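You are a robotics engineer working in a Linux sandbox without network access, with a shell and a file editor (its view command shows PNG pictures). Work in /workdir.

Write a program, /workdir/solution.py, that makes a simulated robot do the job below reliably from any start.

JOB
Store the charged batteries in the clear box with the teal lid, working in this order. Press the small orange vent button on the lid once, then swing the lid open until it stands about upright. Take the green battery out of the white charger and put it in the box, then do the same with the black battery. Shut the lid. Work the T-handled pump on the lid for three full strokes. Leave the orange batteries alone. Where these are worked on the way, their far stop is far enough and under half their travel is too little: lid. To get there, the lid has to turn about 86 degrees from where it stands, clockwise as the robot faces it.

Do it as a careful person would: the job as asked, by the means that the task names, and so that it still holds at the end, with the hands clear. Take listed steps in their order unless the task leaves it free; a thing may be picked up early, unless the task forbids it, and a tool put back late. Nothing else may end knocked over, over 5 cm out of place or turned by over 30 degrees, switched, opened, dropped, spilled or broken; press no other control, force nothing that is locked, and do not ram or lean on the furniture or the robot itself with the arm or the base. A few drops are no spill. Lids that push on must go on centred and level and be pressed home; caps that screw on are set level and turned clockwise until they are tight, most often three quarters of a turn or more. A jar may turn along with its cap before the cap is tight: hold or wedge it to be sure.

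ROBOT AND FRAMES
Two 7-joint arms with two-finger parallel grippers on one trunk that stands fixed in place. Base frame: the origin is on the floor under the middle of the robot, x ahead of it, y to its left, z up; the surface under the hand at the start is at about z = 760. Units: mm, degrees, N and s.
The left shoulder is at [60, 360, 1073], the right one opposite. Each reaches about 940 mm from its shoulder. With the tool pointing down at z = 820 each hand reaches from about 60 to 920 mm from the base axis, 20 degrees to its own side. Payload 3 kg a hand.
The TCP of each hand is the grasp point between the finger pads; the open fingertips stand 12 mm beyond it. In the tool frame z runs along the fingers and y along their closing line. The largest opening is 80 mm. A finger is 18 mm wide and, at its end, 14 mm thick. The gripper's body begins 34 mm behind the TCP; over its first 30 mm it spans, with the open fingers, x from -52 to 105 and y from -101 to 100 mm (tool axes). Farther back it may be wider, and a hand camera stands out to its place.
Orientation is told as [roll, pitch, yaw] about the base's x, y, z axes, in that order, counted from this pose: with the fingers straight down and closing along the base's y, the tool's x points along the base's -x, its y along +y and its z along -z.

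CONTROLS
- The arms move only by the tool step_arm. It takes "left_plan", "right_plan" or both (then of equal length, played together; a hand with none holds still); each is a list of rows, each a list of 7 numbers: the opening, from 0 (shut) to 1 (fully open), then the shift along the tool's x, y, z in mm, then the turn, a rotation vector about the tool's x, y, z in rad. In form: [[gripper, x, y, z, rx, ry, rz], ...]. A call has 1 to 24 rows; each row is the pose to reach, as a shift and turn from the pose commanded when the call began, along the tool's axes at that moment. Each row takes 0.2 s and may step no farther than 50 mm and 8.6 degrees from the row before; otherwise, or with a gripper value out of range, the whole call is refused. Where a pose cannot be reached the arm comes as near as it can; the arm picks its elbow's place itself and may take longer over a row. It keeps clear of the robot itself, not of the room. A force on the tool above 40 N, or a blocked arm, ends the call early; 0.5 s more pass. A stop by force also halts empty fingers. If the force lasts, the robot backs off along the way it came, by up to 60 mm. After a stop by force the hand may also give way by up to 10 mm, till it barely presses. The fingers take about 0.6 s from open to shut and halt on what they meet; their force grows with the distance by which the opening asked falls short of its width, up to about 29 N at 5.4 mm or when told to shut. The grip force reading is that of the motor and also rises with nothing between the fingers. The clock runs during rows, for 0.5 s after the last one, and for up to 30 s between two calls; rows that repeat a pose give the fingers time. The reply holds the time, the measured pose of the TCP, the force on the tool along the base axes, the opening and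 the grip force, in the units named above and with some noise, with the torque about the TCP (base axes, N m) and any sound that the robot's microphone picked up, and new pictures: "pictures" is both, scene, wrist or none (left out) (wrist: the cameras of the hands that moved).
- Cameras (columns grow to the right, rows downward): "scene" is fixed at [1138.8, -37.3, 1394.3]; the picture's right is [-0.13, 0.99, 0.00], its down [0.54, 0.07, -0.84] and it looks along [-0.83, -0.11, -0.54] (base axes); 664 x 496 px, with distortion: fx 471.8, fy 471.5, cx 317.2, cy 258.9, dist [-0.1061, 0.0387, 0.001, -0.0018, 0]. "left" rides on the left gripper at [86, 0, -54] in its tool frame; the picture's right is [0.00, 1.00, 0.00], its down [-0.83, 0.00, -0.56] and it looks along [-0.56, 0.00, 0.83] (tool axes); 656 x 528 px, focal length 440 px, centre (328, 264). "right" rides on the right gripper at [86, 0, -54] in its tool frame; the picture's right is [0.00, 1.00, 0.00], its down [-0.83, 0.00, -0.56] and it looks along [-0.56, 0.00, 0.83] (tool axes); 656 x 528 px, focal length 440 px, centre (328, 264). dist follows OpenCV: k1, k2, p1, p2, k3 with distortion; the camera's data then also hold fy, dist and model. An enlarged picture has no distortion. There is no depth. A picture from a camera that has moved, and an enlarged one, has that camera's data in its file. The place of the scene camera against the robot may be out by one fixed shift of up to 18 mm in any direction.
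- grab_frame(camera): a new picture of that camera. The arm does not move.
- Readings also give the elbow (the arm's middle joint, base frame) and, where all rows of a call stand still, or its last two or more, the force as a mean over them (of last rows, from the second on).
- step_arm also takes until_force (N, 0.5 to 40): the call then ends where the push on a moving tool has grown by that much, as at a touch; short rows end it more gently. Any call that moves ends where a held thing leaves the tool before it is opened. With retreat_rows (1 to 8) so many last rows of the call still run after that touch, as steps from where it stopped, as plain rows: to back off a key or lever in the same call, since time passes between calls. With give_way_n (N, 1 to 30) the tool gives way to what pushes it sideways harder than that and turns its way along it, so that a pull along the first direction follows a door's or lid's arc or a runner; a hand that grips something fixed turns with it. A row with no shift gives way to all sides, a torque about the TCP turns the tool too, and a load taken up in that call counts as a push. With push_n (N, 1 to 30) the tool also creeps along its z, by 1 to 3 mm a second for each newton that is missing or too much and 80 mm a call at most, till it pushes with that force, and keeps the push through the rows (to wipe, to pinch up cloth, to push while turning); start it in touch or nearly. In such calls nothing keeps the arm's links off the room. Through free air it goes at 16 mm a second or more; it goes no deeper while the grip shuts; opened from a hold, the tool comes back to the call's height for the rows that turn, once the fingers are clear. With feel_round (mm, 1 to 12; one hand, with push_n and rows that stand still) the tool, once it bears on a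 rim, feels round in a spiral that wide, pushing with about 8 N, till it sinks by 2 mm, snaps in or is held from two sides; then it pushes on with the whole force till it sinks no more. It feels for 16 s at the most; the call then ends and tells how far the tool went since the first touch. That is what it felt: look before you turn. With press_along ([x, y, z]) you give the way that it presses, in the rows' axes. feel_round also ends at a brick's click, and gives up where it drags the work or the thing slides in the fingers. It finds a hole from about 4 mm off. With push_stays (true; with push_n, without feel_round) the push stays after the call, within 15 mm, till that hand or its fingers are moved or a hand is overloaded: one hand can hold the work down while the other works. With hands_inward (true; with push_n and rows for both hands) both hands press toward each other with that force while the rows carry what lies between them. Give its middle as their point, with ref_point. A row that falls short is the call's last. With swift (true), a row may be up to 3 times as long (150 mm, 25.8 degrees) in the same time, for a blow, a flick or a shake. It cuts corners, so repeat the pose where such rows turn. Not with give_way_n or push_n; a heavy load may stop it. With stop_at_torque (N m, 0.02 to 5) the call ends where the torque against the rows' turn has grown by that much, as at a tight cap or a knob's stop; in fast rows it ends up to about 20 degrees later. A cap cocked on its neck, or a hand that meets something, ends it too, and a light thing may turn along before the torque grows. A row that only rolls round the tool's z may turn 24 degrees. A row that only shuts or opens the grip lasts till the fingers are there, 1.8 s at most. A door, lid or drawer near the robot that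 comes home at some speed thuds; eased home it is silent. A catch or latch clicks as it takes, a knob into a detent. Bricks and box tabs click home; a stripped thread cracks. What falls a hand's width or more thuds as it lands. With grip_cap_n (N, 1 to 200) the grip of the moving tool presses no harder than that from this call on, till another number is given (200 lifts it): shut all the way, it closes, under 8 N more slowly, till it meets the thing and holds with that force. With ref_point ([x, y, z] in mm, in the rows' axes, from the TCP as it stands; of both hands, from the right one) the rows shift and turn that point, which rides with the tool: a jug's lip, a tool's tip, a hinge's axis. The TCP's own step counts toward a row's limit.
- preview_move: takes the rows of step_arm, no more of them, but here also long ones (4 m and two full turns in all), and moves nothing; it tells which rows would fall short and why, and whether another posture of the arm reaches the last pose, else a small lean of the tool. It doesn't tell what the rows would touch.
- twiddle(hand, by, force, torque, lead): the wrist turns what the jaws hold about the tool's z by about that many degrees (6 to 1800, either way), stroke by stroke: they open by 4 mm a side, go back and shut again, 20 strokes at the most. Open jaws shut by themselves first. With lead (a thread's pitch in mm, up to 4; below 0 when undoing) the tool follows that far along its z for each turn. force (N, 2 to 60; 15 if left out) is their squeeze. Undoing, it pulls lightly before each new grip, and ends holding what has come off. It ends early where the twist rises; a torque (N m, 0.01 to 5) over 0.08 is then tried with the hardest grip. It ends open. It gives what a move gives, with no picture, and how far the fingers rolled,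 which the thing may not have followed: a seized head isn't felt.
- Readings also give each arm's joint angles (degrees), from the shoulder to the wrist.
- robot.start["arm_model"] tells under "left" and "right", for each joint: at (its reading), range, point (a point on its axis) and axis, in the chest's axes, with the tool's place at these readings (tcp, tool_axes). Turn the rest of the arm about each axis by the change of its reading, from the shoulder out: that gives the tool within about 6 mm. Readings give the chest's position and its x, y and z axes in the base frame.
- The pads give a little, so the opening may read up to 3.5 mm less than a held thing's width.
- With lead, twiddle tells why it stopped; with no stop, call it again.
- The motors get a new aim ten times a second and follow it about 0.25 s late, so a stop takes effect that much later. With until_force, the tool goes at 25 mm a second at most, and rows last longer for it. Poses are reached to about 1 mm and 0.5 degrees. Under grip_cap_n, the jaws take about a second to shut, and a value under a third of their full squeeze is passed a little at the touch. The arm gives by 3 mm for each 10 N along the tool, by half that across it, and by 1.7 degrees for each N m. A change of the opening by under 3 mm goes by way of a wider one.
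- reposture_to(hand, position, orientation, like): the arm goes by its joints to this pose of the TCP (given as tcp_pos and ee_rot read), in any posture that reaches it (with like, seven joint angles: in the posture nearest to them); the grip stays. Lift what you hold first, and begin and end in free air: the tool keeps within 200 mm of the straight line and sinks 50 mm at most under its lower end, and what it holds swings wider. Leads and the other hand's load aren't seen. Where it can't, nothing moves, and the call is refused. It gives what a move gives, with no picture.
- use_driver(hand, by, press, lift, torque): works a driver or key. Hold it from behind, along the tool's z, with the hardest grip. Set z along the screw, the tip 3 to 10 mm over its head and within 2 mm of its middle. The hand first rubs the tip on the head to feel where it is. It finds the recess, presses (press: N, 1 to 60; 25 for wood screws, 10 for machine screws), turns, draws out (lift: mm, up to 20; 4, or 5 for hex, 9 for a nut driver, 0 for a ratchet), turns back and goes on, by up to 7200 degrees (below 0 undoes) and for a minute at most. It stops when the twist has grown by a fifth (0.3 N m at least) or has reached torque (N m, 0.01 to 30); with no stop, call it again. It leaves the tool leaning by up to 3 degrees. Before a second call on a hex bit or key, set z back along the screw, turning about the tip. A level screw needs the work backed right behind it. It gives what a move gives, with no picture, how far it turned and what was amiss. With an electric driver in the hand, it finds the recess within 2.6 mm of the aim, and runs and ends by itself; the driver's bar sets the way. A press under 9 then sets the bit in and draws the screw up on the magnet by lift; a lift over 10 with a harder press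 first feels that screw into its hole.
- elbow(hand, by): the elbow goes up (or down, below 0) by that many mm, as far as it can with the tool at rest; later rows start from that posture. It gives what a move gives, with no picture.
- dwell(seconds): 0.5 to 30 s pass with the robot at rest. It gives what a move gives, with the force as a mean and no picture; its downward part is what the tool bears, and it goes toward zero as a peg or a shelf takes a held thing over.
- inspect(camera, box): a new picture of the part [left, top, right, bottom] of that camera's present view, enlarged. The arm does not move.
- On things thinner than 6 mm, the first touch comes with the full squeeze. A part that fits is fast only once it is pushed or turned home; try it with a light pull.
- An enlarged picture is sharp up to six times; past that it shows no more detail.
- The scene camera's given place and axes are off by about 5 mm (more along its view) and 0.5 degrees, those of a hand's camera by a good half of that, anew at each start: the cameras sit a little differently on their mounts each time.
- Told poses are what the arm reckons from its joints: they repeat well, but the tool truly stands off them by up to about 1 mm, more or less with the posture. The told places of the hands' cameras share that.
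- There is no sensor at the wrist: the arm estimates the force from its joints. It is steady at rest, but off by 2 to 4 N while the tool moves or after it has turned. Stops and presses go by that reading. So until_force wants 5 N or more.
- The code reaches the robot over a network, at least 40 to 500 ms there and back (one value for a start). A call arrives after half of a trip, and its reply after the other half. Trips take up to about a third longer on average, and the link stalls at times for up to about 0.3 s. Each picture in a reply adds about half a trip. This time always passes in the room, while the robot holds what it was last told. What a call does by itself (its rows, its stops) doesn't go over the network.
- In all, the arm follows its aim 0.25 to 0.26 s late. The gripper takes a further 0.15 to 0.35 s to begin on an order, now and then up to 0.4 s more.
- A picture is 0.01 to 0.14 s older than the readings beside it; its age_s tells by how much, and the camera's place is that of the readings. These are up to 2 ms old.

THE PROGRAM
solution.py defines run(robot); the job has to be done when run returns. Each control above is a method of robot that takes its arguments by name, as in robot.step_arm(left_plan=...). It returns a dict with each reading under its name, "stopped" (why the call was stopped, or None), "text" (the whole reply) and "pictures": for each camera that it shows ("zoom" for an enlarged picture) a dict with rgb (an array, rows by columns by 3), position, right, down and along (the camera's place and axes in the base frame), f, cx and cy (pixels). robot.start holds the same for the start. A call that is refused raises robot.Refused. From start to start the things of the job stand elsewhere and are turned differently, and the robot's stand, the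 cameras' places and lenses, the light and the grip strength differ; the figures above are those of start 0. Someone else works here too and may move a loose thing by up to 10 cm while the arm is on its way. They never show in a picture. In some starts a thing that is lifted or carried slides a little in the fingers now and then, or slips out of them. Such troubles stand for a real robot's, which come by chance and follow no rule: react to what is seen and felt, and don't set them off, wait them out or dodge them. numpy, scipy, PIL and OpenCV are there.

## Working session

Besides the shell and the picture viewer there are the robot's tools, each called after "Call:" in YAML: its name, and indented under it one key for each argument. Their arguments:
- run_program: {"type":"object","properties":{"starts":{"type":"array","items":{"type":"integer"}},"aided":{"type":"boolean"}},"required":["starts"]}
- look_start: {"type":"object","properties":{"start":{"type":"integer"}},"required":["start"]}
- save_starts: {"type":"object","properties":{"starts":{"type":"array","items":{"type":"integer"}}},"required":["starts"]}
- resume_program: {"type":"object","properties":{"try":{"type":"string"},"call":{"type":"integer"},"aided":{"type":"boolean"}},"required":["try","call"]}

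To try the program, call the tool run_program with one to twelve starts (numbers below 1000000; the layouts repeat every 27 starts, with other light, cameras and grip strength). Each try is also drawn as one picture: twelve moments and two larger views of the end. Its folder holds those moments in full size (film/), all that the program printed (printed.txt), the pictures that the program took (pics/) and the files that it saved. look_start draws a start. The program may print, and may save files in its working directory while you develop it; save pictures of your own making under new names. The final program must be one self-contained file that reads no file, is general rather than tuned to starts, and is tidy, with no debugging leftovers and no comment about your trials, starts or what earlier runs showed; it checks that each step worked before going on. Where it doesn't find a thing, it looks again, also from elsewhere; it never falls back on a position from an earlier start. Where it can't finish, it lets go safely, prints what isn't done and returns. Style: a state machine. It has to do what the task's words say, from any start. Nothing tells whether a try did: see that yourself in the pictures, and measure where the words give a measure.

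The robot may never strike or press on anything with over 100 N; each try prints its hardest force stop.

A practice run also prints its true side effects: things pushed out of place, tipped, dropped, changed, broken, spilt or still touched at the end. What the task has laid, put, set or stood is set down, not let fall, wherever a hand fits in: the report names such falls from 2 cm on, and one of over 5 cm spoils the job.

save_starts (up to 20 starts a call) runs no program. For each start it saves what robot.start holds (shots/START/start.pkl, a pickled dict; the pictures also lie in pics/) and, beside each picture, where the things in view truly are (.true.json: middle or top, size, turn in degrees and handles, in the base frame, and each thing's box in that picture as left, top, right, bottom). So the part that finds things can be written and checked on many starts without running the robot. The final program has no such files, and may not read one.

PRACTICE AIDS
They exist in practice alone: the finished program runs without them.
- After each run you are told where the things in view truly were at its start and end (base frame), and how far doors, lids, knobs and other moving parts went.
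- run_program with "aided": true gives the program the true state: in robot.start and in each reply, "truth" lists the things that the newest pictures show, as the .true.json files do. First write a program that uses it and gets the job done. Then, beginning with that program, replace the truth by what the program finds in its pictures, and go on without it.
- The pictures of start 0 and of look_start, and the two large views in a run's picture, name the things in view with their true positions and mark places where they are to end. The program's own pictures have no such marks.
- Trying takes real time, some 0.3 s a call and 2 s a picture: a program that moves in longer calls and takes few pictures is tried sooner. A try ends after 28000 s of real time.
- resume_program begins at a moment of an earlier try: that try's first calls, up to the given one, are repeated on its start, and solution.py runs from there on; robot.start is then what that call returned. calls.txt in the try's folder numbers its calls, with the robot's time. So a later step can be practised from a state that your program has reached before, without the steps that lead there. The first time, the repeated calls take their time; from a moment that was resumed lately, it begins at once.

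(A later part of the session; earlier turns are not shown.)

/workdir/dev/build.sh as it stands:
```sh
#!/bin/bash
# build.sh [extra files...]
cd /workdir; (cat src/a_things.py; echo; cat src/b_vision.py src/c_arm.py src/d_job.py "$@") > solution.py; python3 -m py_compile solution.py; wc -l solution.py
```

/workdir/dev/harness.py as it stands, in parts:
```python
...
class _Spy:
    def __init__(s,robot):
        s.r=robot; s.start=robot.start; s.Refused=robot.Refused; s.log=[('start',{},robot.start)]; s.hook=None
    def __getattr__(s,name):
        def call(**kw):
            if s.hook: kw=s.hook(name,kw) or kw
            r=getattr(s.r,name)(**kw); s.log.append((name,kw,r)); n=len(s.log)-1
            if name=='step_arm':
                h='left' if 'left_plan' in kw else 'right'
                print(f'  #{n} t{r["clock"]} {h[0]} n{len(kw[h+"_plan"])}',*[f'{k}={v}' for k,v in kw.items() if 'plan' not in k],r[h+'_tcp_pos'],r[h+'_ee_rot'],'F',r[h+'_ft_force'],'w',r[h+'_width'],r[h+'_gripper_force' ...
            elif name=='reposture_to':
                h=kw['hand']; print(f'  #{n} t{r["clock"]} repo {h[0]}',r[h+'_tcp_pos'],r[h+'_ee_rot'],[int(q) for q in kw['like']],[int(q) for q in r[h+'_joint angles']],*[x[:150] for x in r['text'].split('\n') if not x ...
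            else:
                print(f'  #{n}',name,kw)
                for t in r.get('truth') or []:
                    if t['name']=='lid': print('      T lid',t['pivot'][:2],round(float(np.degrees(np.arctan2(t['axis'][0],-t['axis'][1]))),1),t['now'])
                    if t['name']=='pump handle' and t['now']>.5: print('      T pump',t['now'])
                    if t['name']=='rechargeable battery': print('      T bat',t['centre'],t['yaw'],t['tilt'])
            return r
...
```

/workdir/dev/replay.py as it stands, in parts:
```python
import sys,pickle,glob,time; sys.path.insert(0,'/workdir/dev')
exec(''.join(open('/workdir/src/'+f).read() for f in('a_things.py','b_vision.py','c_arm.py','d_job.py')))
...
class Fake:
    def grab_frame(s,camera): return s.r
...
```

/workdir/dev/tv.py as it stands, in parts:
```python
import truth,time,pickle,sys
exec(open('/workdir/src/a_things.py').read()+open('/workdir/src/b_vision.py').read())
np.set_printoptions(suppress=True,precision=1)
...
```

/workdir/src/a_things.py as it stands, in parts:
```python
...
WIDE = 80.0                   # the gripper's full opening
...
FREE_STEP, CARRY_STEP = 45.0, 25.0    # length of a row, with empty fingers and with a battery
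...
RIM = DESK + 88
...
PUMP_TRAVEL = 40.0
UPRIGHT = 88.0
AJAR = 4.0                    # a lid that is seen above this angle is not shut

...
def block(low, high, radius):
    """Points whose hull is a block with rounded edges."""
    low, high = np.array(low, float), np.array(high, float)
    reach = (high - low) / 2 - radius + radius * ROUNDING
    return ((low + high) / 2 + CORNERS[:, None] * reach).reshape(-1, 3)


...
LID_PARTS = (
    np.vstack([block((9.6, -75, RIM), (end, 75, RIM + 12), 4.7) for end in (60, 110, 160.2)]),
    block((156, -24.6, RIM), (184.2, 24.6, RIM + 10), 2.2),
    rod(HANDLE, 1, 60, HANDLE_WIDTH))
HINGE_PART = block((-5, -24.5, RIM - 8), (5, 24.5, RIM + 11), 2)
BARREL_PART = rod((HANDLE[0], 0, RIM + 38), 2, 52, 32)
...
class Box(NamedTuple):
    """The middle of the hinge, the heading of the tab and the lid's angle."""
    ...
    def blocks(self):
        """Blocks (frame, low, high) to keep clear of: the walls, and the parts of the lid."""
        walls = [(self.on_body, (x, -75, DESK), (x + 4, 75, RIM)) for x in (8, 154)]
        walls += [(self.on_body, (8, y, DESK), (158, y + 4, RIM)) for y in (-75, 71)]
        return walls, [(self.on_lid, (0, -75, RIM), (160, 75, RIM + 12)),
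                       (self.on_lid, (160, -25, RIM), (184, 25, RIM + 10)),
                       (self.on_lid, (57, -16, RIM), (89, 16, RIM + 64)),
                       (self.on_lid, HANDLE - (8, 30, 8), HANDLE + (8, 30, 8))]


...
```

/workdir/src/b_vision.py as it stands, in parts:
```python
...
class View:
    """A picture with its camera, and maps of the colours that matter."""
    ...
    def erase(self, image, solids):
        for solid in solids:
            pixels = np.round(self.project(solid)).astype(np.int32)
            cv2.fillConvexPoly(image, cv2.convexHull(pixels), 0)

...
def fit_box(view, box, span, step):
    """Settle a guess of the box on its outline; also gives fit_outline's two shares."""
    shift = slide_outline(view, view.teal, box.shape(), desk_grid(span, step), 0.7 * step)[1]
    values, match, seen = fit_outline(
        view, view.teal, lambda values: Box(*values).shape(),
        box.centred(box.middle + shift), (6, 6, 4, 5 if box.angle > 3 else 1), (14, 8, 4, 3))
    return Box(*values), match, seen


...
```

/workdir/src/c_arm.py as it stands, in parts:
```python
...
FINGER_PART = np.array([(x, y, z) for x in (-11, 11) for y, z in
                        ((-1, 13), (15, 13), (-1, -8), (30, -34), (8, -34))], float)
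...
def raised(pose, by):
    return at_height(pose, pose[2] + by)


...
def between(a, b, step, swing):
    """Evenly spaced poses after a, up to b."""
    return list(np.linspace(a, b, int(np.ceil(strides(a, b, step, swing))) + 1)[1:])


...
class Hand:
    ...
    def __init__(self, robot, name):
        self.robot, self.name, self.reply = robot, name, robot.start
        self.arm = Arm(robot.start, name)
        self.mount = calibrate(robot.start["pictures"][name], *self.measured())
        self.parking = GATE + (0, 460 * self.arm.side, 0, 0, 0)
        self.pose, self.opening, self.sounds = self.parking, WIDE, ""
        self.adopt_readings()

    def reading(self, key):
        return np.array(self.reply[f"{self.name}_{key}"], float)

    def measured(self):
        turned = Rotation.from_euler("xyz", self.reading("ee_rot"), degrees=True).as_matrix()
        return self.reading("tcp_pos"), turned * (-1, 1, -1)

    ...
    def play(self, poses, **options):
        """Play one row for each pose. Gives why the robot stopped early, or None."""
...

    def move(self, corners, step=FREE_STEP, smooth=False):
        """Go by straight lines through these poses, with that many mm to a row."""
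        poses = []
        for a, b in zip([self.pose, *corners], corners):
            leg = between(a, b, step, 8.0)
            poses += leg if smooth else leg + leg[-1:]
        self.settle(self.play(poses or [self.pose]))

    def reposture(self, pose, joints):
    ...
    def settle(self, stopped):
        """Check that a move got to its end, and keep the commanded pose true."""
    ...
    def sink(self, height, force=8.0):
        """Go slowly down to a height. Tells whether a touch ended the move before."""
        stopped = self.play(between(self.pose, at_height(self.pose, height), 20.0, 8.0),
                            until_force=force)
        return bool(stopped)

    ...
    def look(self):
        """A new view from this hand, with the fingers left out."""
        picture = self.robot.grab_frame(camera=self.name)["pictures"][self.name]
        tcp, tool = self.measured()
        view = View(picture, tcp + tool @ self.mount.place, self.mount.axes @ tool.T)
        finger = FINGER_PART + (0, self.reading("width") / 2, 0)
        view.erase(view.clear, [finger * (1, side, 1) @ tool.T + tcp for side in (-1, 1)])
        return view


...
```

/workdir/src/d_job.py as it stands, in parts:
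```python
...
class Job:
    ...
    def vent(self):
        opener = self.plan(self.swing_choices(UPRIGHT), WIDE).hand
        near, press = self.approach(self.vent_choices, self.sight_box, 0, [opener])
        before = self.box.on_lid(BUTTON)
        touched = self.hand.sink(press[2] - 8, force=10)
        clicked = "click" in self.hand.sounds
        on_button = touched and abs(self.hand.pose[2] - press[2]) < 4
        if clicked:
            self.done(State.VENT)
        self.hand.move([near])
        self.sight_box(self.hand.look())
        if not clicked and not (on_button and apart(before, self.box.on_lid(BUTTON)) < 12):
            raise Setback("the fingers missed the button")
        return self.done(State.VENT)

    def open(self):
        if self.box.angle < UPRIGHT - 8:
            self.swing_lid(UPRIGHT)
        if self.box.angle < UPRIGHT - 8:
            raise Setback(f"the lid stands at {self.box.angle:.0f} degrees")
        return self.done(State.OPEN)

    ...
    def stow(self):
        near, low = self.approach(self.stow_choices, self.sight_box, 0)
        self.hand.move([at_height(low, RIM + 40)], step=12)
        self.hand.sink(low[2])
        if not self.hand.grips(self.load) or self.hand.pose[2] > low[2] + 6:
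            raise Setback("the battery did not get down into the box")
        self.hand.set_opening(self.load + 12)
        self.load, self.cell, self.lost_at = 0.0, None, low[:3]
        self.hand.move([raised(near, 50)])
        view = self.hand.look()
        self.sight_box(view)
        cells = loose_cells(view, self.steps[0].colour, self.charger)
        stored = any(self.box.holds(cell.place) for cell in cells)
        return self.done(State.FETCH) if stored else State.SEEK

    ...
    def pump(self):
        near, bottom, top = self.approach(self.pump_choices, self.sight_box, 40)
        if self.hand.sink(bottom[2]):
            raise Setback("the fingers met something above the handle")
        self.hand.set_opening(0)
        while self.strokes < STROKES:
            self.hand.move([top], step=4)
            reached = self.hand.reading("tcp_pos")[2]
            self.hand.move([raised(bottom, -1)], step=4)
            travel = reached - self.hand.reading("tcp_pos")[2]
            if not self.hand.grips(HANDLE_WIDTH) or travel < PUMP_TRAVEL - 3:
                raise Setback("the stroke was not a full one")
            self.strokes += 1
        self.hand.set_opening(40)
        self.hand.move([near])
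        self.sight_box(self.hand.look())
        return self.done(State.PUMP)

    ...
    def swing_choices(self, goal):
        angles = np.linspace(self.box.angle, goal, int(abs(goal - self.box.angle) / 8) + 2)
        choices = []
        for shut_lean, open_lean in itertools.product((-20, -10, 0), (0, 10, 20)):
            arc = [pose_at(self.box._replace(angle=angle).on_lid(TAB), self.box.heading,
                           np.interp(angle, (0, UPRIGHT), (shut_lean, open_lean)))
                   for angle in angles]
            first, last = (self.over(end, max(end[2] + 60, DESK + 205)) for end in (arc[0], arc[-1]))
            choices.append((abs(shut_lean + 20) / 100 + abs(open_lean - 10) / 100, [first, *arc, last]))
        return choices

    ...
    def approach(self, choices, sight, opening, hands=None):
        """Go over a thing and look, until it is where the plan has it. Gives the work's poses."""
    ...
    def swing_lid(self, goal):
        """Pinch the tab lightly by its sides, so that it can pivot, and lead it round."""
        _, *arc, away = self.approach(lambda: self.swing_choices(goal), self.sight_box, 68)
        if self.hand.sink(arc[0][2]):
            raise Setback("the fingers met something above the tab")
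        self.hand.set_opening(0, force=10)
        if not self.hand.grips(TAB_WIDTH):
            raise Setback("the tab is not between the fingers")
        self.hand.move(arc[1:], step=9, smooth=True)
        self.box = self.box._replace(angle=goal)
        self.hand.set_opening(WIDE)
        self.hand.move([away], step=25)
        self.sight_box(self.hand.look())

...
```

```bash
cd /workdir; python3 - <<'E'
def sub(p,pairs):
    p='/workdir/src/'+p; s=open(p).read()
    for a,b in pairs:
        assert s.count(a)==1,(p,a,s.count(a)); s=s.replace(a,b)
    open(p,'w').write(s)
open('/workdir/dev/ed.py','w').write('''def sub(p,pairs):
    p='/workdir/'+p; s=open(p).read()
    for a,b in pairs:
        if isinstance(a,tuple):
            assert s.count(a[0])==1,(p,a,s.count(a[0])); i=s.index(a[0]); j=s.index(a[1],i) if a[1] else len(s); s=s[:i]+b+s[j:]
        else:
            assert s.count(a)==1,(p,a,s.count(a)); s=s.replace(a,b)
    open(p,'w').write(s)
''')
sub('a_things.py',[
("block((9.6, -75, RIM), (end, 75, RIM + 12), 4.7) for end in (60, 110, 160.2)","block((10, -77.3, RIM), (end, 77.3, RIM + 12), 4.7) for end in (60, 110, 160.5)"),
("block((156, -24.6, RIM), (184.2, 24.6, RIM + 10), 2.2)","block((156, -24.4, RIM), (183.8, 24.4, RIM + 10), 2.2)"),
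("block((-5, -24.5, RIM - 8), (5, 24.5, RIM + 11), 2)","block((-3.5, -24.5, RIM - 22), (6.5, 24.5, RIM + 10.5), 2)"),
("(0, -75, RIM), (160, 75, RIM + 12)","(0, -77, RIM), (160, 77, RIM + 12)"),
("UPRIGHT = 88.0","UPRIGHT = 90.0"),("AJAR = 4.0 ","AJAR = 2.5 ")])
sub('b_vision.py',[
("""    return Box(*values), match, seen
""","""    box = Box(*values)
    return box._replace(angle=box.angle if box.angle > AJAR else 0.0), match, seen
"""),("5 if box.angle > 3 else 1","5 if box.angle else 1")])
sub('c_arm.py',[
("""        picture = self.robot.grab_frame(camera=self.name)["pictures"][self.name]
        tcp, tool = self.measured()
        view = View(picture, tcp + tool @ self.mount.place, self.mount.axes @ tool.T)
        finger = FINGER_PART + (0, self.reading("width") / 2, 0)
        view.erase(view.clear, [finger * (1, side, 1) @ tool.T + tcp for side in (-1, 1)])
        return view
""","""        if self.viewed is not self.reply:
            picture = self.robot.grab_frame(camera=self.name)["pictures"][self.name]
            tcp, tool = self.measured()
            view = View(picture, tcp + tool @ self.mount.place, self.mount.axes @ tool.T)
            finger = FINGER_PART + (0, self.reading("width") / 2, 0)
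            view.erase(view.clear, [finger * (1, side, 1) @ tool.T + tcp for side in (-1, 1)])
            self.view, self.viewed = view, self.reply
        return self.view
"""),("A new view from this hand, with the fingers left out.","The view from this hand since its last move, with the fingers left out."),
("""self.parking, WIDE, ""
""","""self.parking, WIDE, ""
        self.view = self.viewed = None
"""),
("""    def move(self, corners, step=FREE_STEP, smooth=False):
        \"\"\"Go by straight lines through these poses, with that many mm to a row.\"\"\"
        poses = []
        for a, b in zip([self.pose, *corners], corners):
            leg = between(a, b, step, 8.0)
            poses += leg if smooth else leg + leg[-1:]
        self.settle(self.play(poses or [self.pose]))
""","""    def move(self, corners, step=FREE_STEP):
        \"\"\"Go by straight lines through these poses, with that many mm to a row.\"\"\"
        poses = []
        for a, b in zip([self.pose, *corners], corners):
            leg = between(a, b, step, 8.0)
            poses += leg + leg[-1:]
        self.settle(self.play(poses or [self.pose]))

    def glide(self, curve, rows):
        \"\"\"Follow evenly spaced poses in so many rows, slowly at the beginning and the end.\"\"\"
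        curve = np.array([self.pose, *curve])
        progress = (1 - np.cos(np.linspace(0, np.pi, rows + 1)[1:])) / 2
        marks = np.linspace(0, 1, len(curve))
        self.settle(self.play(np.column_stack([np.interp(progress, marks, c) for c in curve.T])))
""")])
sub('d_job.py',[
("force=10)\n        clicked","force=16)\n        clicked"),("sink(press[2] - 8,","sink(press[2] - 10,"),
("""        if self.box.angle < UPRIGHT - 8:
            self.swing_lid(UPRIGHT)
        if self.box.angle < UPRIGHT - 8:
""","""        if self.box.angle < UPRIGHT - 4:
            self.swing_lid(UPRIGHT)
        if self.box.angle < UPRIGHT - 4 - self.setbacks:
"""),
("self.hand.move([top], step=4)","self.hand.glide([top], 12)"),("self.hand.move([raised(bottom, -1)], step=4)","self.hand.glide([raised(bottom, -1)], 12)"),
("self.hand.move(arc[1:], step=9, smooth=True)","self.hand.glide(arc[1:], min(4 * len(arc), 24))"),
("/ 8) + 2)","/ 6) + 2)"),
("self.approach(self.stow_choices, self.sight_box, 0)","self.approach(self.stow_choices, self.sight_box, 0)"),
])
E
python3 - <<'E'
import sys; sys.path.insert(0,'/workdir/dev')
from ed import sub
sub('dev/harness.py',[("if t['name']=='rechargeable battery': print('      T bat',t['centre'],t['yaw'],t['tilt'])","if t['name'] in('rechargeable battery','battery charger') and str(t['centre']) not in s.told: s.told.add(str(t['centre'])); print('      T',t['name'][-7:],t['centre'],t['yaw'],t['tilt'])"),("s.hook=None","s.hook=None; s.told=set()")])
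E
cat > dev/pr.sh <<'E'
# brief log of runs
cd /workdir/runs; for n in "$@"; do d=$(ls -d $(printf %03d $n)_*); echo "=== $d"; python3 - $d/printed.txt <<'P'
import sys,re
out=''
for l in open(sys.argv[1]):
    l=l.strip()
    if l.startswith('STATE'): out+='\n'+l[6:].upper()+':'
    elif l.startswith('#'):
        if re.search('heard|stopped|leant|short',l):
            m=re.match(r'(#\d+) t(\S+) .*?\[(.*?)\].* w (\S+) .*?\] (.*)',l)
            out+=f" {m[1]} z{m[3].split()[-1]} w{m[4]} "+re.sub(r'stopped in row.*changed by.*','touch',m[5])+';' if m else l
    elif l.startswith('best'):
        if '1270. ' not in l: out+=' >'+re.sub(r'\s+',' ',l.split('s ',1)[1])
    else: out+=' | '+re.sub(r'\s+',' ',re.sub(r'np.float64|array|place=|heading=|Cell|(?<=\.\d)\d+|\d\.\ds|sight_','',l))
print(out)
P
done
E
python3 dev/tv.py | cut -c1-200; dev/build.sh dev/harness.py
```

```text
 0 B0.77 1.9 0.2 C[ 3.9 -2. ] -0.1 bg L10 | cal0.90 B0.36 1.4 0.0 C[-1.3  0.4] -0.0 bg L11 | cal0.86 B0.40 0.8 0.0 C[-0.7  0. ] -0.1 bg L11 | 1.1s
 1 B0.63 14.3 -0.5 C[-6.7 10.9] 0.1 bg L10 | cal0.90 B0.26 C[-0.2 -2.4] 0.1 bg L10 | cal0.79 B0.28 C[ 1.8 -0.7] -0.0 bg L10 | 1.6s
 2 B0.94 17.2 1.5 C[-11.9   0.1] 0.0 bg L10 | cal0.90 B0.50 0.8 0.1 C[ 2.7 -0.8] 0.0 bg L10 | cal0.81 B0.00 C[0.5 1.7] -0.1 bg L10 | 1.2s
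 3 B0.95 15.2 0.6 C[-13.7  -1.7] 0.3 bg L10 | cal0.89 B0.19 L10 | cal0.81 B0.72 0.6 0.0 C[-0.4 -1.7] -0.2 bg L10 | 1.6s
 4 B0.61 4.7 -0.3 C[ 4.6 -3.2] 0.2 bg L10 | cal0.88 B0.22 C[ 1.4 -2.2] 0.0 bg L10 | cal0.80 B0.14 C[0.3 2. ] 0.0 bg L10 | 1.7s
 5 B0.34 15.3 -0.8 C[10.1 -9.8] 0.3 bg L10 | cal0.92 B0.10 C[ 1.2 -1.3] -0.1 bg L10 | cal0.88 B0.89 1.6 -0.0 C[ 1.5 -2.3] 0.1 bg L10 | 1.6s
 6 B0.88 12.2 0.1 C[11.1  0.9] 0.6 bg L10 | cal0.89 B0.50 1.1 0.0 C[ 3.9 -5.2] -0.2 bg L11 | cal0.86 B0.40 2.5 0.1 C[-0.5  2.9] 0.2 bg L11 | 1.4s
 7 B0.84 9.7 3.1 C[-6.8  4.8] 0.3 bg L10 | cal0.89 B0.40 1.9 -0.1 C[-2.  -2.4] 0.1 bg L10 | cal0.82 B0.76 1.9 -0.4 C[ 1.8 -1.5] 0.0 bg L10 | 1.3s
 8 B0.96 7.6 1.6 C[-8.1  4.5] 0.3 bg L10 | cal0.77 B0.14 L10 | cal0.92 B0.14 C[ 0.7 -0.9] 0.2 bg L10 | 1.5s
 9 B0.91 10.5 -0.7 C[8.5 7.7] 0.3 bg L10 | cal0.89 B0.32 1.1 -0.3 C[-0.3 -1.4] 0.1 bg L10 | cal0.82 B0.38 1.5 -0.1 C[-1.2  1.2] 0.2 bg L10 | 1.6s
10 B0.93 19.6 -1.5 C[-16.4 -11.9] 0.3 bg L10 | cal0.80 B0.73 2.6 -0.6 C[ 1.2 -5.1] -0.2 bg L10 | cal0.85 B0.94 2.5 0.1 C[4.2 2.5] 0.2 bg L10 | 1.5s
11 B0.93 13.1 0.0 C[-8.8 -9.2] 0.3 bg L11 | cal0.86 B0.90 1.9 0.3 L10 | cal0.70 B0.64 6.7 -179.6 C[5.1 3.5] 0.3 bg L10 | 1.6s
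12 B0.76 22.8 -2.8 C[-21.2  -5.3] 0.6 bg L10 | cal0.90 B0.68 0.4 -0.5 C[ 0.9 -3.6] -0.1 bg L10 | cal0.79 B0.61 1.3 0.7 C[1.2 0.9] 0.1 bg L11 | 1.6s
13 B0.63 21.0 -5.3 C[ 5.5 15.6] 0.4 bg L11 | cal0.87 B0.61 2.6 -0.0 C[2.6 0.4] -0.1 bg L10 | cal0.89 B0.88 1.6 -0.3 C[0.5 0.6] 0.1 bg L10 | 1.8s
14 B0.96 17.6 0.2 C[ 15.4 -10.2] 0.1 bg L00 | cal0.91 B0.08 C[ 0.7 -2.3] -0.0 bg L13 | cal0.84 B0.13 C[ 2.4 -1.3] -0.1 bg L11 | 1.5s
15 B0.88 19.5 -0.7 C[ 11.  -16.8] 0.3 bg L10 | cal0.88 B0.68 1.3 -0.2 C[-0.1 -4.6] -0.1 bg L10 | cal0.79 B0.49 2.8 -0.2 C[-3.7 -1.4] -0.1 bg L10 | 1.5s
16 B0.52 12.3 -3.1 L11 | cal0.86 B0.98 1.4 -0.1 C[ 3.8 -4.9] -0.3 bg L10 | cal0.86 B0.20 C[-2.4  1. ] 0.3 bg L10 | 1.7s
17 B0.48 19.6 1.6 C[-17.1   3.1] 0.1 bg L10 | cal0.87 B0.61 0.3 0.1 C[ 0.8 -2.6] -0.0 bg L10 | cal0.81 B0.21 C[-2.3 -0.1] 0.2 bg L11 | 1.6s
18 B0.50 5.8 3.9 C[-7.   8.4] -0.0 bg L10 | cal0.91 B0.37 2.0 0.3 C[-0.1 -3.4] -0.1 bg L11 | cal0.78 B0.42 0.5 0.1 C[2.  1.4] 0.3 bg L10 | 1.6s
19 B0.50 13.0 4.2 C[10.8 -3. ] 0.5 bg L10 | cal0.92 B0.32 3.3 0.4 C[ 3.7 -1.7] 0.0 bg L10 | cal0.78 B0.11 C[-0.2  1.9] 0.1 bg L10 | 1.7s
1279 solution.py
```

Call:
run_program:
  starts: [1,6,11]
  aided: true

```text
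start 1: the program ran to its end; ended at 217 s after 85 calls; force stops 0; side effects: none; picture: runs/007_start1/film.png
truly, at the start (base frame, mm): vent key middle [534.0, 15.0, 862.0], slid to -0.0 (shut 0.0, open 2.0); lid middle [570.0, -33.0, 857.0], turned to -0.0 degrees (shut 0.0, open 90.0); rechargeable battery middle [790.0, -58.0, 786.0], turned -90.0 degrees; rechargeable battery middle [790.0, -102.0, 786.0], turned -90.0 degrees; pump handle middle [567.0, -46.0, 932.0], slid to -0.0 (shut 0.0, open 40.0); desk fan vanes middle [775.0, -441.0, 1025.0], turned to 0.0 degrees (shut 0.0, open 180.0); desk fan middle [815.0, -451.0, 959.0], turned -105.0 degrees; rechargeable battery middle [590.0, -260.0, 767.0], turned -90.0 degrees; desk fan speed dial middle [747.0, -433.0, 807.0], turned to 0.0 degrees (shut 0.0, open 120.0); rechargeable battery middle [590.0, -230.0, 767.0], turned -90.0 degrees; desk lamp middle [801.0, 370.0, 988.0], turned -80.0 degrees; charging pad middle [770.0, 120.0, 766.0], turned -90.0 degrees
truly, at the end (base frame, mm): vent key middle [533.0, 13.0, 862.0], slid to -0.0 (shut 0.0, open 2.0); lid middle [569.0, -35.0, 857.0], turned to -0.0 degrees (shut 0.0, open 90.0); pump handle middle [566.0, -48.0, 932.0], slid to -0.0 (shut 0.0, open 40.0); desk fan vanes middle [775.0, -441.0, 1025.0], turned to 0.0 degrees (shut 0.0, open 180.0)
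truly, parts that move: vent key slides from 0 (shut) to 2 (open) mm: -0 at the start, -0 to 1.6 on the way, -0 at the end; lid turns from 0 (shut) to 90 (open) degrees: -0 at the start, -0 to 89.4 on the way, -0 at the end; pump handle slides from 0 (shut) to 40 (open) mm: -0 at the start, -0 to 40 on the way, -0 at the end; desk fan vanes turns from 0 (shut) to 180 (open) degrees: 0 at the start, 0 to 0 on the way, 0 at the end; desk fan speed dial turns from 0 (shut) to 120 (open) degrees: 0 at the start, 0 to 0 on the way, 0 at the end; spring contact slides from 0 (shut) to 2 (open) mm: 1.5 at the start, -0 to 1.6 on the way, -0 at the end
0, 111, 12, 51, -81]
  #69 grab_frame {'camera': 'left'}
      T lid [550.0, -119.0] 77.3 0.3
      T battery [558.0, -22.0, 771.0] -168.0 0
      T battery [584.0, -29.0, 771.0] -167.0 0
    sight_box 0.0s [ 550.2 -119.1   77.5    0. ]
Done: shut the lid.
STATE pump
    best 0.5s left [ 566.   -47.9 1015.   167.5    0. ] top 1015
  #70 t180.2 l n19 [566.2, -47.8, 1014.8] [-0.1, -0.3, -12.6] F [-1.8, 1.3, -0.3] w 39.9 0.0 [74, 25, -40, 99, 18, 62, 14]
  #71 grab_frame {'camera': 'left'}
      T lid [550.0, -119.0] 77.3 0.3
    sight_box 0.0s [ 550.3 -119.4   77.4    0. ]
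  #72 t182.1 l n2 [566.2, -47.9, 1014.8] [-0.1, -0.3, -12.6] F [-1.8, 1.0, -0.5] w 39.9 0.0 [74, 25, -40, 99, 18, 62, 14]
  #73 t186.1 l n5 until_force=8.0 [566.1, -48.2, 934.9] [-0.1, -0.3, -12.6] F [-1.1, 2.4, -2.5] w 39.9 0.1 [72, 31, -38, 102, 23, 53, 11]
  #74 t187.8 l n2 grip_cap_n=200 [566.1, -48.2, 934.5] [-0.1, -0.3, -12.6] F [-1.0, 1.0, -2.1] w 14.7 42.1 [72, 31, -38, 102, 23, 53, 11]
  #75 t191.0 l n12 [566.0, -48.5, 975.0] [0.1, -0.3, -12.6] F [0.0, -1.8, -5.4] w 14.7 41.7 [73, 28, -39, 101, 20, 57, 13] heard: thud
  #76 t194.3 l n12 [566.3, -48.3, 934.7] [0.1, -0.2, -12.6] F [-2.0, 0.4, 0.0] w 14.7 42.2 [72, 32, -38, 102, 24, 53, 11]
  #77 t197.6 l n12 [566.1, -48.5, 975.0] [0.1, 0.0, -12.6] F [-1.2, 0.0, -3.2] w 14.7 42.6 [73, 28, -39, 100, 21, 58, 13] heard: thud
  #78 t200.8 l n12 [566.0, -48.2, 934.7] [-0.1, 0.1, -12.6] F [-2.4, 0.0, -0.1] w 14.7 42.2 [71, 31, -37, 102, 23, 53, 11]
  #79 t204.1 l n12 [565.8, -48.5, 974.9] [0.1, 0.2, -12.6] F [-0.5, 0.8, -6.9] w 14.7 41.9 [73, 29, -40, 100, 21, 58, 13] heard: thud
  #80 t207.3 l n12 [566.2, -48.1, 934.8] [-0.1, 0.2, -12.6] F [-0.5, 1.5, -1.1] w 14.7 41.9 [72, 31, -37, 102, 23, 54, 11]
  #81 t209.0 l n2 grip_cap_n=200 [566.2, -48.2, 934.0] [-0.1, 0.2, -12.6] F [0.8, 1.2, -1.2] w 39.5 0.0 [72, 32, -37, 102, 23, 54, 11]
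  #82 t210.5 l n3 [566.2, -48.1, 1015.0] [-0.1, 0.2, -12.6] F [-2.0, 0.4, -0.6] w 39.5 0.0 [74, 26, -41, 98, 19, 62, 14]
  #83 grab_frame {'camera': 'left'}
      T lid [550.0, -119.0] 77.3 -0.0
    sight_box 0.0s [ 550.1 -119.3   77.5    0. ]
Done: work the pump for three strokes.
STATE finish
    best 0.1s left [ 420.     0.  1270.   167.4    0. ] top 1270
  #84 t213.6 l n8 [420.4, 0.4, 1270.0] [0.0, 0.0, -12.4] F [0.3, 0.1, 0.2] w 39.5 0.0 [90, -11, -40, 98, -7, 90, 38]
  #85 t217.0 repo l [419.7, 459.9, 1269.7] [-0.2, -0.1, 0.0] [8, -33, -16, 120, -9, 92, -5] [7, -33, -16, 120, -8, 92, -6]
The job is done.

start 6: the program ran to its end; ended at 393 s after 164 calls; force stops 0; side effects: none; picture: runs/007_start6/film.png
truly, at the start (base frame, mm): vent key middle [653.0, 23.0, 862.0], slid to -0.0 (shut 0.0, open 2.0); lid middle [604.0, -11.0, 857.0], turned to -0.0 degrees (shut 0.0, open 90.0); rechargeable battery middle [790.0, -8.0, 786.0], turned -90.0 degrees; rechargeable battery middle [790.0, -52.0, 786.0], turned -90.0 degrees; pump handle middle [591.0, -8.0, 932.0], slid to -0.0 (shut 0.0, open 40.0); desk fan vanes middle [775.0, -391.0, 1025.0], turned to 0.0 degrees (shut 0.0, open 180.0); desk fan middle [815.0, -401.0, 959.0], turned -105.0 degrees; desk fan speed dial middle [747.0, -383.0, 807.0], turned to 0.0 degrees (shut 0.0, open 120.0)
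truly, at the end (base frame, mm): vent key middle [524.0, 56.0, 979.0], slid to -0.0 (shut 0.0, open 2.0); lid middle [517.0, 11.0, 940.0], turned to 88.4 degrees (shut 0.0, open 90.0); rechargeable battery middle [613.0, -6.0, 771.0], turned -117.0 degrees; vacuum box top [597.0, -10.0, 764.0], turned 75.0 degrees; rechargeable battery middle [613.0, -46.0, 771.0], turned -68.0 degrees; pump handle middle [444.0, 31.0, 929.0], slid to -0.0 (shut 0.0, open 40.0); desk fan vanes middle [775.0, -391.0, 1025.0], turned to 0.0 degrees (shut 0.0, open 180.0)
truly, parts that move: vent key slides from 0 (shut) to 2 (open) mm: -0 at the start, -0 to 1.7 on the way, -0 at the end; lid turns from 0 (shut) to 90 (open) degrees: -0 at the start, -0 to 88.4 on the way, 88.4 at the end; pump handle slides from 0 (shut) to 40 (open) mm: -0 at the start, -0 to -0 on the way, -0 at the end; desk fan vanes turns from 0 (shut) to 180 (open) degrees: 0 at the start, 0 to 0 on the way, 0 at the end; desk fan speed dial turns from 0 (shut) to 120 (open) degrees: 0 at the start, 0 to 0 on the way, 0 at the end; desk lamp switch slides from 0 (shut) to 2 (open) mm: -0 at the start, -0 to -0 on the way, -0 at the end; spring contact slides from 0 (shut) to 2 (open) mm: 1.5 at the start, -0 to 1.6 on the way, -0 at the end; left desk drawer slides from 0 (shut) to 355 (open) mm: 0 at the start, 0 to 0 on the way, 0 at the end
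5 [532.0, 14.0, 1130.9] [0.1, 9.6, 165.3] F [0.4, 0.3, -1.7] w 67.9 0.1 [80, 5, -41, 105, -4, 64, -124]
    best 0.2s right [ 609.1   -6.2 1100.   360.    15. ] top 1131
  #150 t363.8 r n5 [608.8, -6.2, 1100.2] [0.2, 15.1, -179.9] F [-1.2, 0.7, -1.1] w 80.0 0.2 [75, 14, -44, 104, 2, 52, -148]
STATE locate
  #151 grab_frame {'camera': 'right'}
      T lid [517.0, 11.0] -14.5 88.4
  #152 grab_frame {'camera': 'scene'}
      T lid [517.0, 11.0] -14.5 88.4
    locate 4.0s (array([529.4,  15.1, 345.1,  89.2]), array([801.5, -28.6,   0.4]))
STATE shut
    best 0.6s right [ 532.7   14.2 1116.   345.1    9.7] top 1116
  #153 t370.7 r n5 [532.9, 14.1, 1116.4] [-0.1, 9.6, 165.0] F [-1.3, -0.3, -0.7] w 67.9 0.1 [81, 6, -43, 107, -3, 62, -124]
  #154 grab_frame {'camera': 'right'}
      T lid [517.0, 11.0] -14.5 88.4
SHUT: the box is not where it was
STATE recover
STATE locate
  #155 grab_frame {'camera': 'scene'}
      T lid [517.0, 11.0] -14.5 88.4
    locate 3.3s (array([528.6,  14.9, 345.2,  89. ]), array([801.7, -28.5,   0.4]))
STATE shut
    best 0.5s right [ 532.5   13.9 1141.   345.2    9.7] top 1141
  #156 t376.4 r n2 [532.1, 14.2, 1140.9] [-0.1, 9.6, 165.0] F [0.3, 0.5, -1.5] w 67.9 0.0 [81, 5, -42, 104, -4, 65, -124]
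  #157 grab_frame {'camera': 'right'}
      T lid [517.0, 11.0] -14.5 88.4
SHUT: the box is not where it was
STATE recover
STATE locate
  #158 grab_frame {'camera': 'scene'}
      T lid [517.0, 11.0] -14.5 88.4
    locate 3.7s (array([528. ,  14.8, 345.4,  88.9]), array([801.5, -28.6,   0.4]))
STATE shut
    best 0.8s right [ 532.2   13.7 1091.   345.4   -0.2] top 1141
  #159 t383.6 r n6 [532.0, 13.9, 1091.1] [-0.2, -0.3, 165.6] F [-0.3, 0.2, -1.1] w 67.9 0.0 [79, 11, -44, 104, 9, 67, -133]
  #160 grab_frame {'camera': 'right'}
      T lid [517.0, 11.0] -14.5 88.4
SHUT: the box is not where it was
STATE let_go
  #161 t385.5 r n2 grip_cap_n=200 [532.0, 13.8, 1091.1] [-0.2, -0.3, 165.6] F [-0.3, 0.2, -0.9] w 80.0 0.2 [79, 11, -44, 104, 9, 67, -133]
  #162 t387.2 r n5 [532.0, 14.0, 1131.1] [-0.2, -0.3, 165.6] F [-0.9, -0.6, -0.9] w 80.0 0.1 [79, 10, -44, 99, 7, 72, -132]
STATE finish
    best 0.1s right [ 420.     0.  1270.   345.4    0. ] top 1270
  #163 t389.4 r n7 [420.2, -0.6, 1270.2] [-0.1, 0.2, 165.5] F [0.1, -0.3, -0.7] w 80.0 0.0 [88, -11, -38, 98, -7, 89, -115]
  #164 t392.9 repo r [419.4, -460.2, 1269.9] [0.2, 0.0, 0.3] [8, -33, -16, 120, -9, 92, -5] [7, -33, -16, 120, -8, 92, -6]
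Not done: shut the lid; work the pump for three strokes.

start 11: the program ran to its end; ended at 206 s after 88 calls; force stops 0; side effects: none; picture: runs/007_start11/film.png
truly, at the start (base frame, mm): vent key middle [470.0, 202.0, 862.0], slid to -0.0 (shut 0.0, open 2.0); lid middle [504.0, 153.0, 857.0], turned to -0.0 degrees (shut 0.0, open 90.0); rechargeable battery middle [740.0, -58.0, 786.0], turned -90.0 degrees; rechargeable battery middle [740.0, -102.0, 786.0], turned -90.0 degrees; pump handle middle [501.0, 140.0, 932.0], slid to -0.0 (shut 0.0, open 40.0); vacuum box middle [501.0, 143.0, 804.0], turned 166.0 degrees
truly, at the end (base frame, mm): vent key middle [470.0, 201.0, 862.0], slid to -0.0 (shut 0.0, open 2.0); lid middle [504.0, 152.0, 857.0], turned to -0.0 degrees (shut 0.0, open 90.0); pump handle middle [500.0, 139.0, 932.0], slid to -0.0 (shut 0.0, open 40.0); desk fan vanes middle [725.0, -441.0, 1025.0], turned to 0.0 degrees (shut 0.0, open 180.0)
truly, parts that move: vent key slides from 0 (shut) to 2 (open) mm: -0 at the start, -0 to 1.8 on the way, -0 at the end; lid turns from 0 (shut) to 90 (open) degrees: -0 at the start, -0 to 89.5 on the way, -0 at the end; pump handle slides from 0 (shut) to 40 (open) mm: -0 at the start, -0 to 40 on the way, -0 at the end; desk fan vanes turns from 0 (shut) to 180 (open) degrees: 0 at the start, 0 to 0 on the way, 0 at the end; spring contact slides from 0 (shut) to 2 (open) mm: 1.5 at the start, -0 to 1.6 on the way, -0 at the end; desk lamp switch slides from 0 (shut) to 2 (open) mm: -0 at the start, -0 to -0 on the way, -0 at the end; desk fan speed dial turns from 0 (shut) to 120 (open) degrees: 0 at the start, 0 to 0 on the way, 0 at the end
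 [17, -2, -2, 138, 0, 43, -90]
  #72 grab_frame {'camera': 'left'}
      T lid [482.0, 68.0] 75.5 0.6
      T battery [475.0, 168.0, 771.0] 1.0 180
    sight_box 0.0s [482.6  68.3  75.6   0. ]
Done: shut the lid.
STATE pump
    best 0.5s left [ 500.7  139.  1015.   165.6    0. ] top 1015
  #73 t174.1 l n19 [500.6, 139.1, 1015.2] [-0.2, -0.2, -14.2] F [-3.1, -1.3, 0.1] w 40.0 0.1 [18, -5, 8, 133, 1, 51, 11]
  #74 grab_frame {'camera': 'left'}
      T lid [482.0, 68.0] 75.5 0.6
    sight_box 0.0s [483.4  68.   75.7   0. ]
  #75 t175.4 l n2 [501.6, 139.2, 1014.9] [-0.2, -0.2, -14.2] F [-2.4, -1.6, 0.3] w 40.0 0.1 [18, -5, 8, 133, 1, 51, 11]
  #76 t179.3 l n4 until_force=8.0 [501.7, 138.8, 935.2] [-0.2, -0.2, -14.3] F [0.0, -0.3, 0.2] w 40.0 0.0 [18, 2, 8, 137, 0, 39, 12]
  #77 t180.9 l n2 grip_cap_n=200 [501.7, 138.7, 934.8] [-0.2, -0.2, -14.3] F [0.0, -1.0, 0.2] w 14.8 29.3 [18, 2, 8, 137, 0, 39, 12]
  #78 t184.0 l n12 [501.7, 138.5, 974.9] [-0.1, -0.1, -14.3] F [-2.2, -1.3, -3.4] w 14.8 28.9 [18, -1, 8, 136, 0, 45, 12] heard: thud
  #79 t187.0 l n12 [501.5, 138.6, 934.8] [-0.2, -0.2, -14.3] F [-0.7, -0.8, 1.8] w 14.8 28.6 [18, 2, 8, 137, 0, 39, 12]
  #80 t190.1 l n12 [501.5, 138.5, 974.9] [-0.1, -0.1, -14.3] F [1.0, -0.9, -2.5] w 14.8 29.3 [18, -1, 8, 136, 0, 45, 11] heard: thud
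  #81 t193.1 l n12 [501.5, 138.7, 934.9] [-0.2, -0.2, -14.3] F [-0.9, 0.0, 1.4] w 14.8 28.6 [18, 2, 8, 137, 0, 39, 12]
  #82 t196.2 l n12 [501.4, 138.5, 975.0] [-0.1, -0.1, -14.3] F [0.4, -0.9, -4.9] w 14.8 29.1 [18, -1, 8, 136, 0, 45, 12] heard: thud
  #83 t199.2 l n12 [501.8, 138.8, 934.5] [-0.3, -0.2, -14.3] F [-1.3, 0.1, 4.8] w 14.8 28.9 [17, 2, 8, 137, 0, 39, 12]
  #84 t200.7 l n2 grip_cap_n=200 [501.6, 138.5, 933.7] [0.2, -0.1, -14.3] F [0.1, -0.7, 2.2] w 40.0 0.0 [18, 2, 8, 137, -1, 39, 13]
  #85 t201.9 l n3 [500.9, 139.2, 1015.3] [0.0, 0.0, -14.3] F [-0.4, -1.0, 0.9] w 40.0 0.1 [17, -5, 8, 133, 1, 51, 11]
  #86 grab_frame {'camera': 'left'}
      T lid [483.0, 69.0] 75.5 -0.0
      T battery [475.0, 169.0, 771.0] 1.0 180
      T battery [519.0, 170.0, 771.0] 141.0 0
    sight_box 0.0s [483.   68.7  75.7   0. ]
Done: work the pump for three strokes.
STATE finish
    best 0.1s left [ 420.     0.  1270.   165.7    0. ] top 1270
  #87 t204.5 l n8 [419.9, 0.1, 1270.2] [0.1, -0.1, -14.2] F [0.5, 0.5, 0.2] w 40.0 0.2 [29, -8, 14, 98, 2, 89, 29]
  #88 t206.2 repo l [419.7, 461.2, 1269.9] [-0.2, 0.2, 0.0] [8, -33, -16, 120, -9, 92, -5] [7, -33, -16, 120, -8, 92, -6]
The job is done.
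```

```bash
cd /workdir; bash dev/pr.sh 7 8 9
```

```text
=== 007_start1
007_start11
007_start6
=== 
=== Traceback (most recent call last):
  File "<stdin>", line 3, in <module>
IsADirectoryError: [Errno 21] Is a directory: '007_start1'
ls: cannot access '008_*': No such file or directory
Traceback (most recent call last):
  File "<stdin>", line 3, in <module>
FileNotFoundError: [Errno 2] No such file or directory: '/printed.txt'
ls: cannot access '009_*': No such file or directory
Traceback (most recent call last):
  File "<stdin>", line 3, in <module>
FileNotFoundError: [Errno 2] No such file or directory: '/printed.txt'
```

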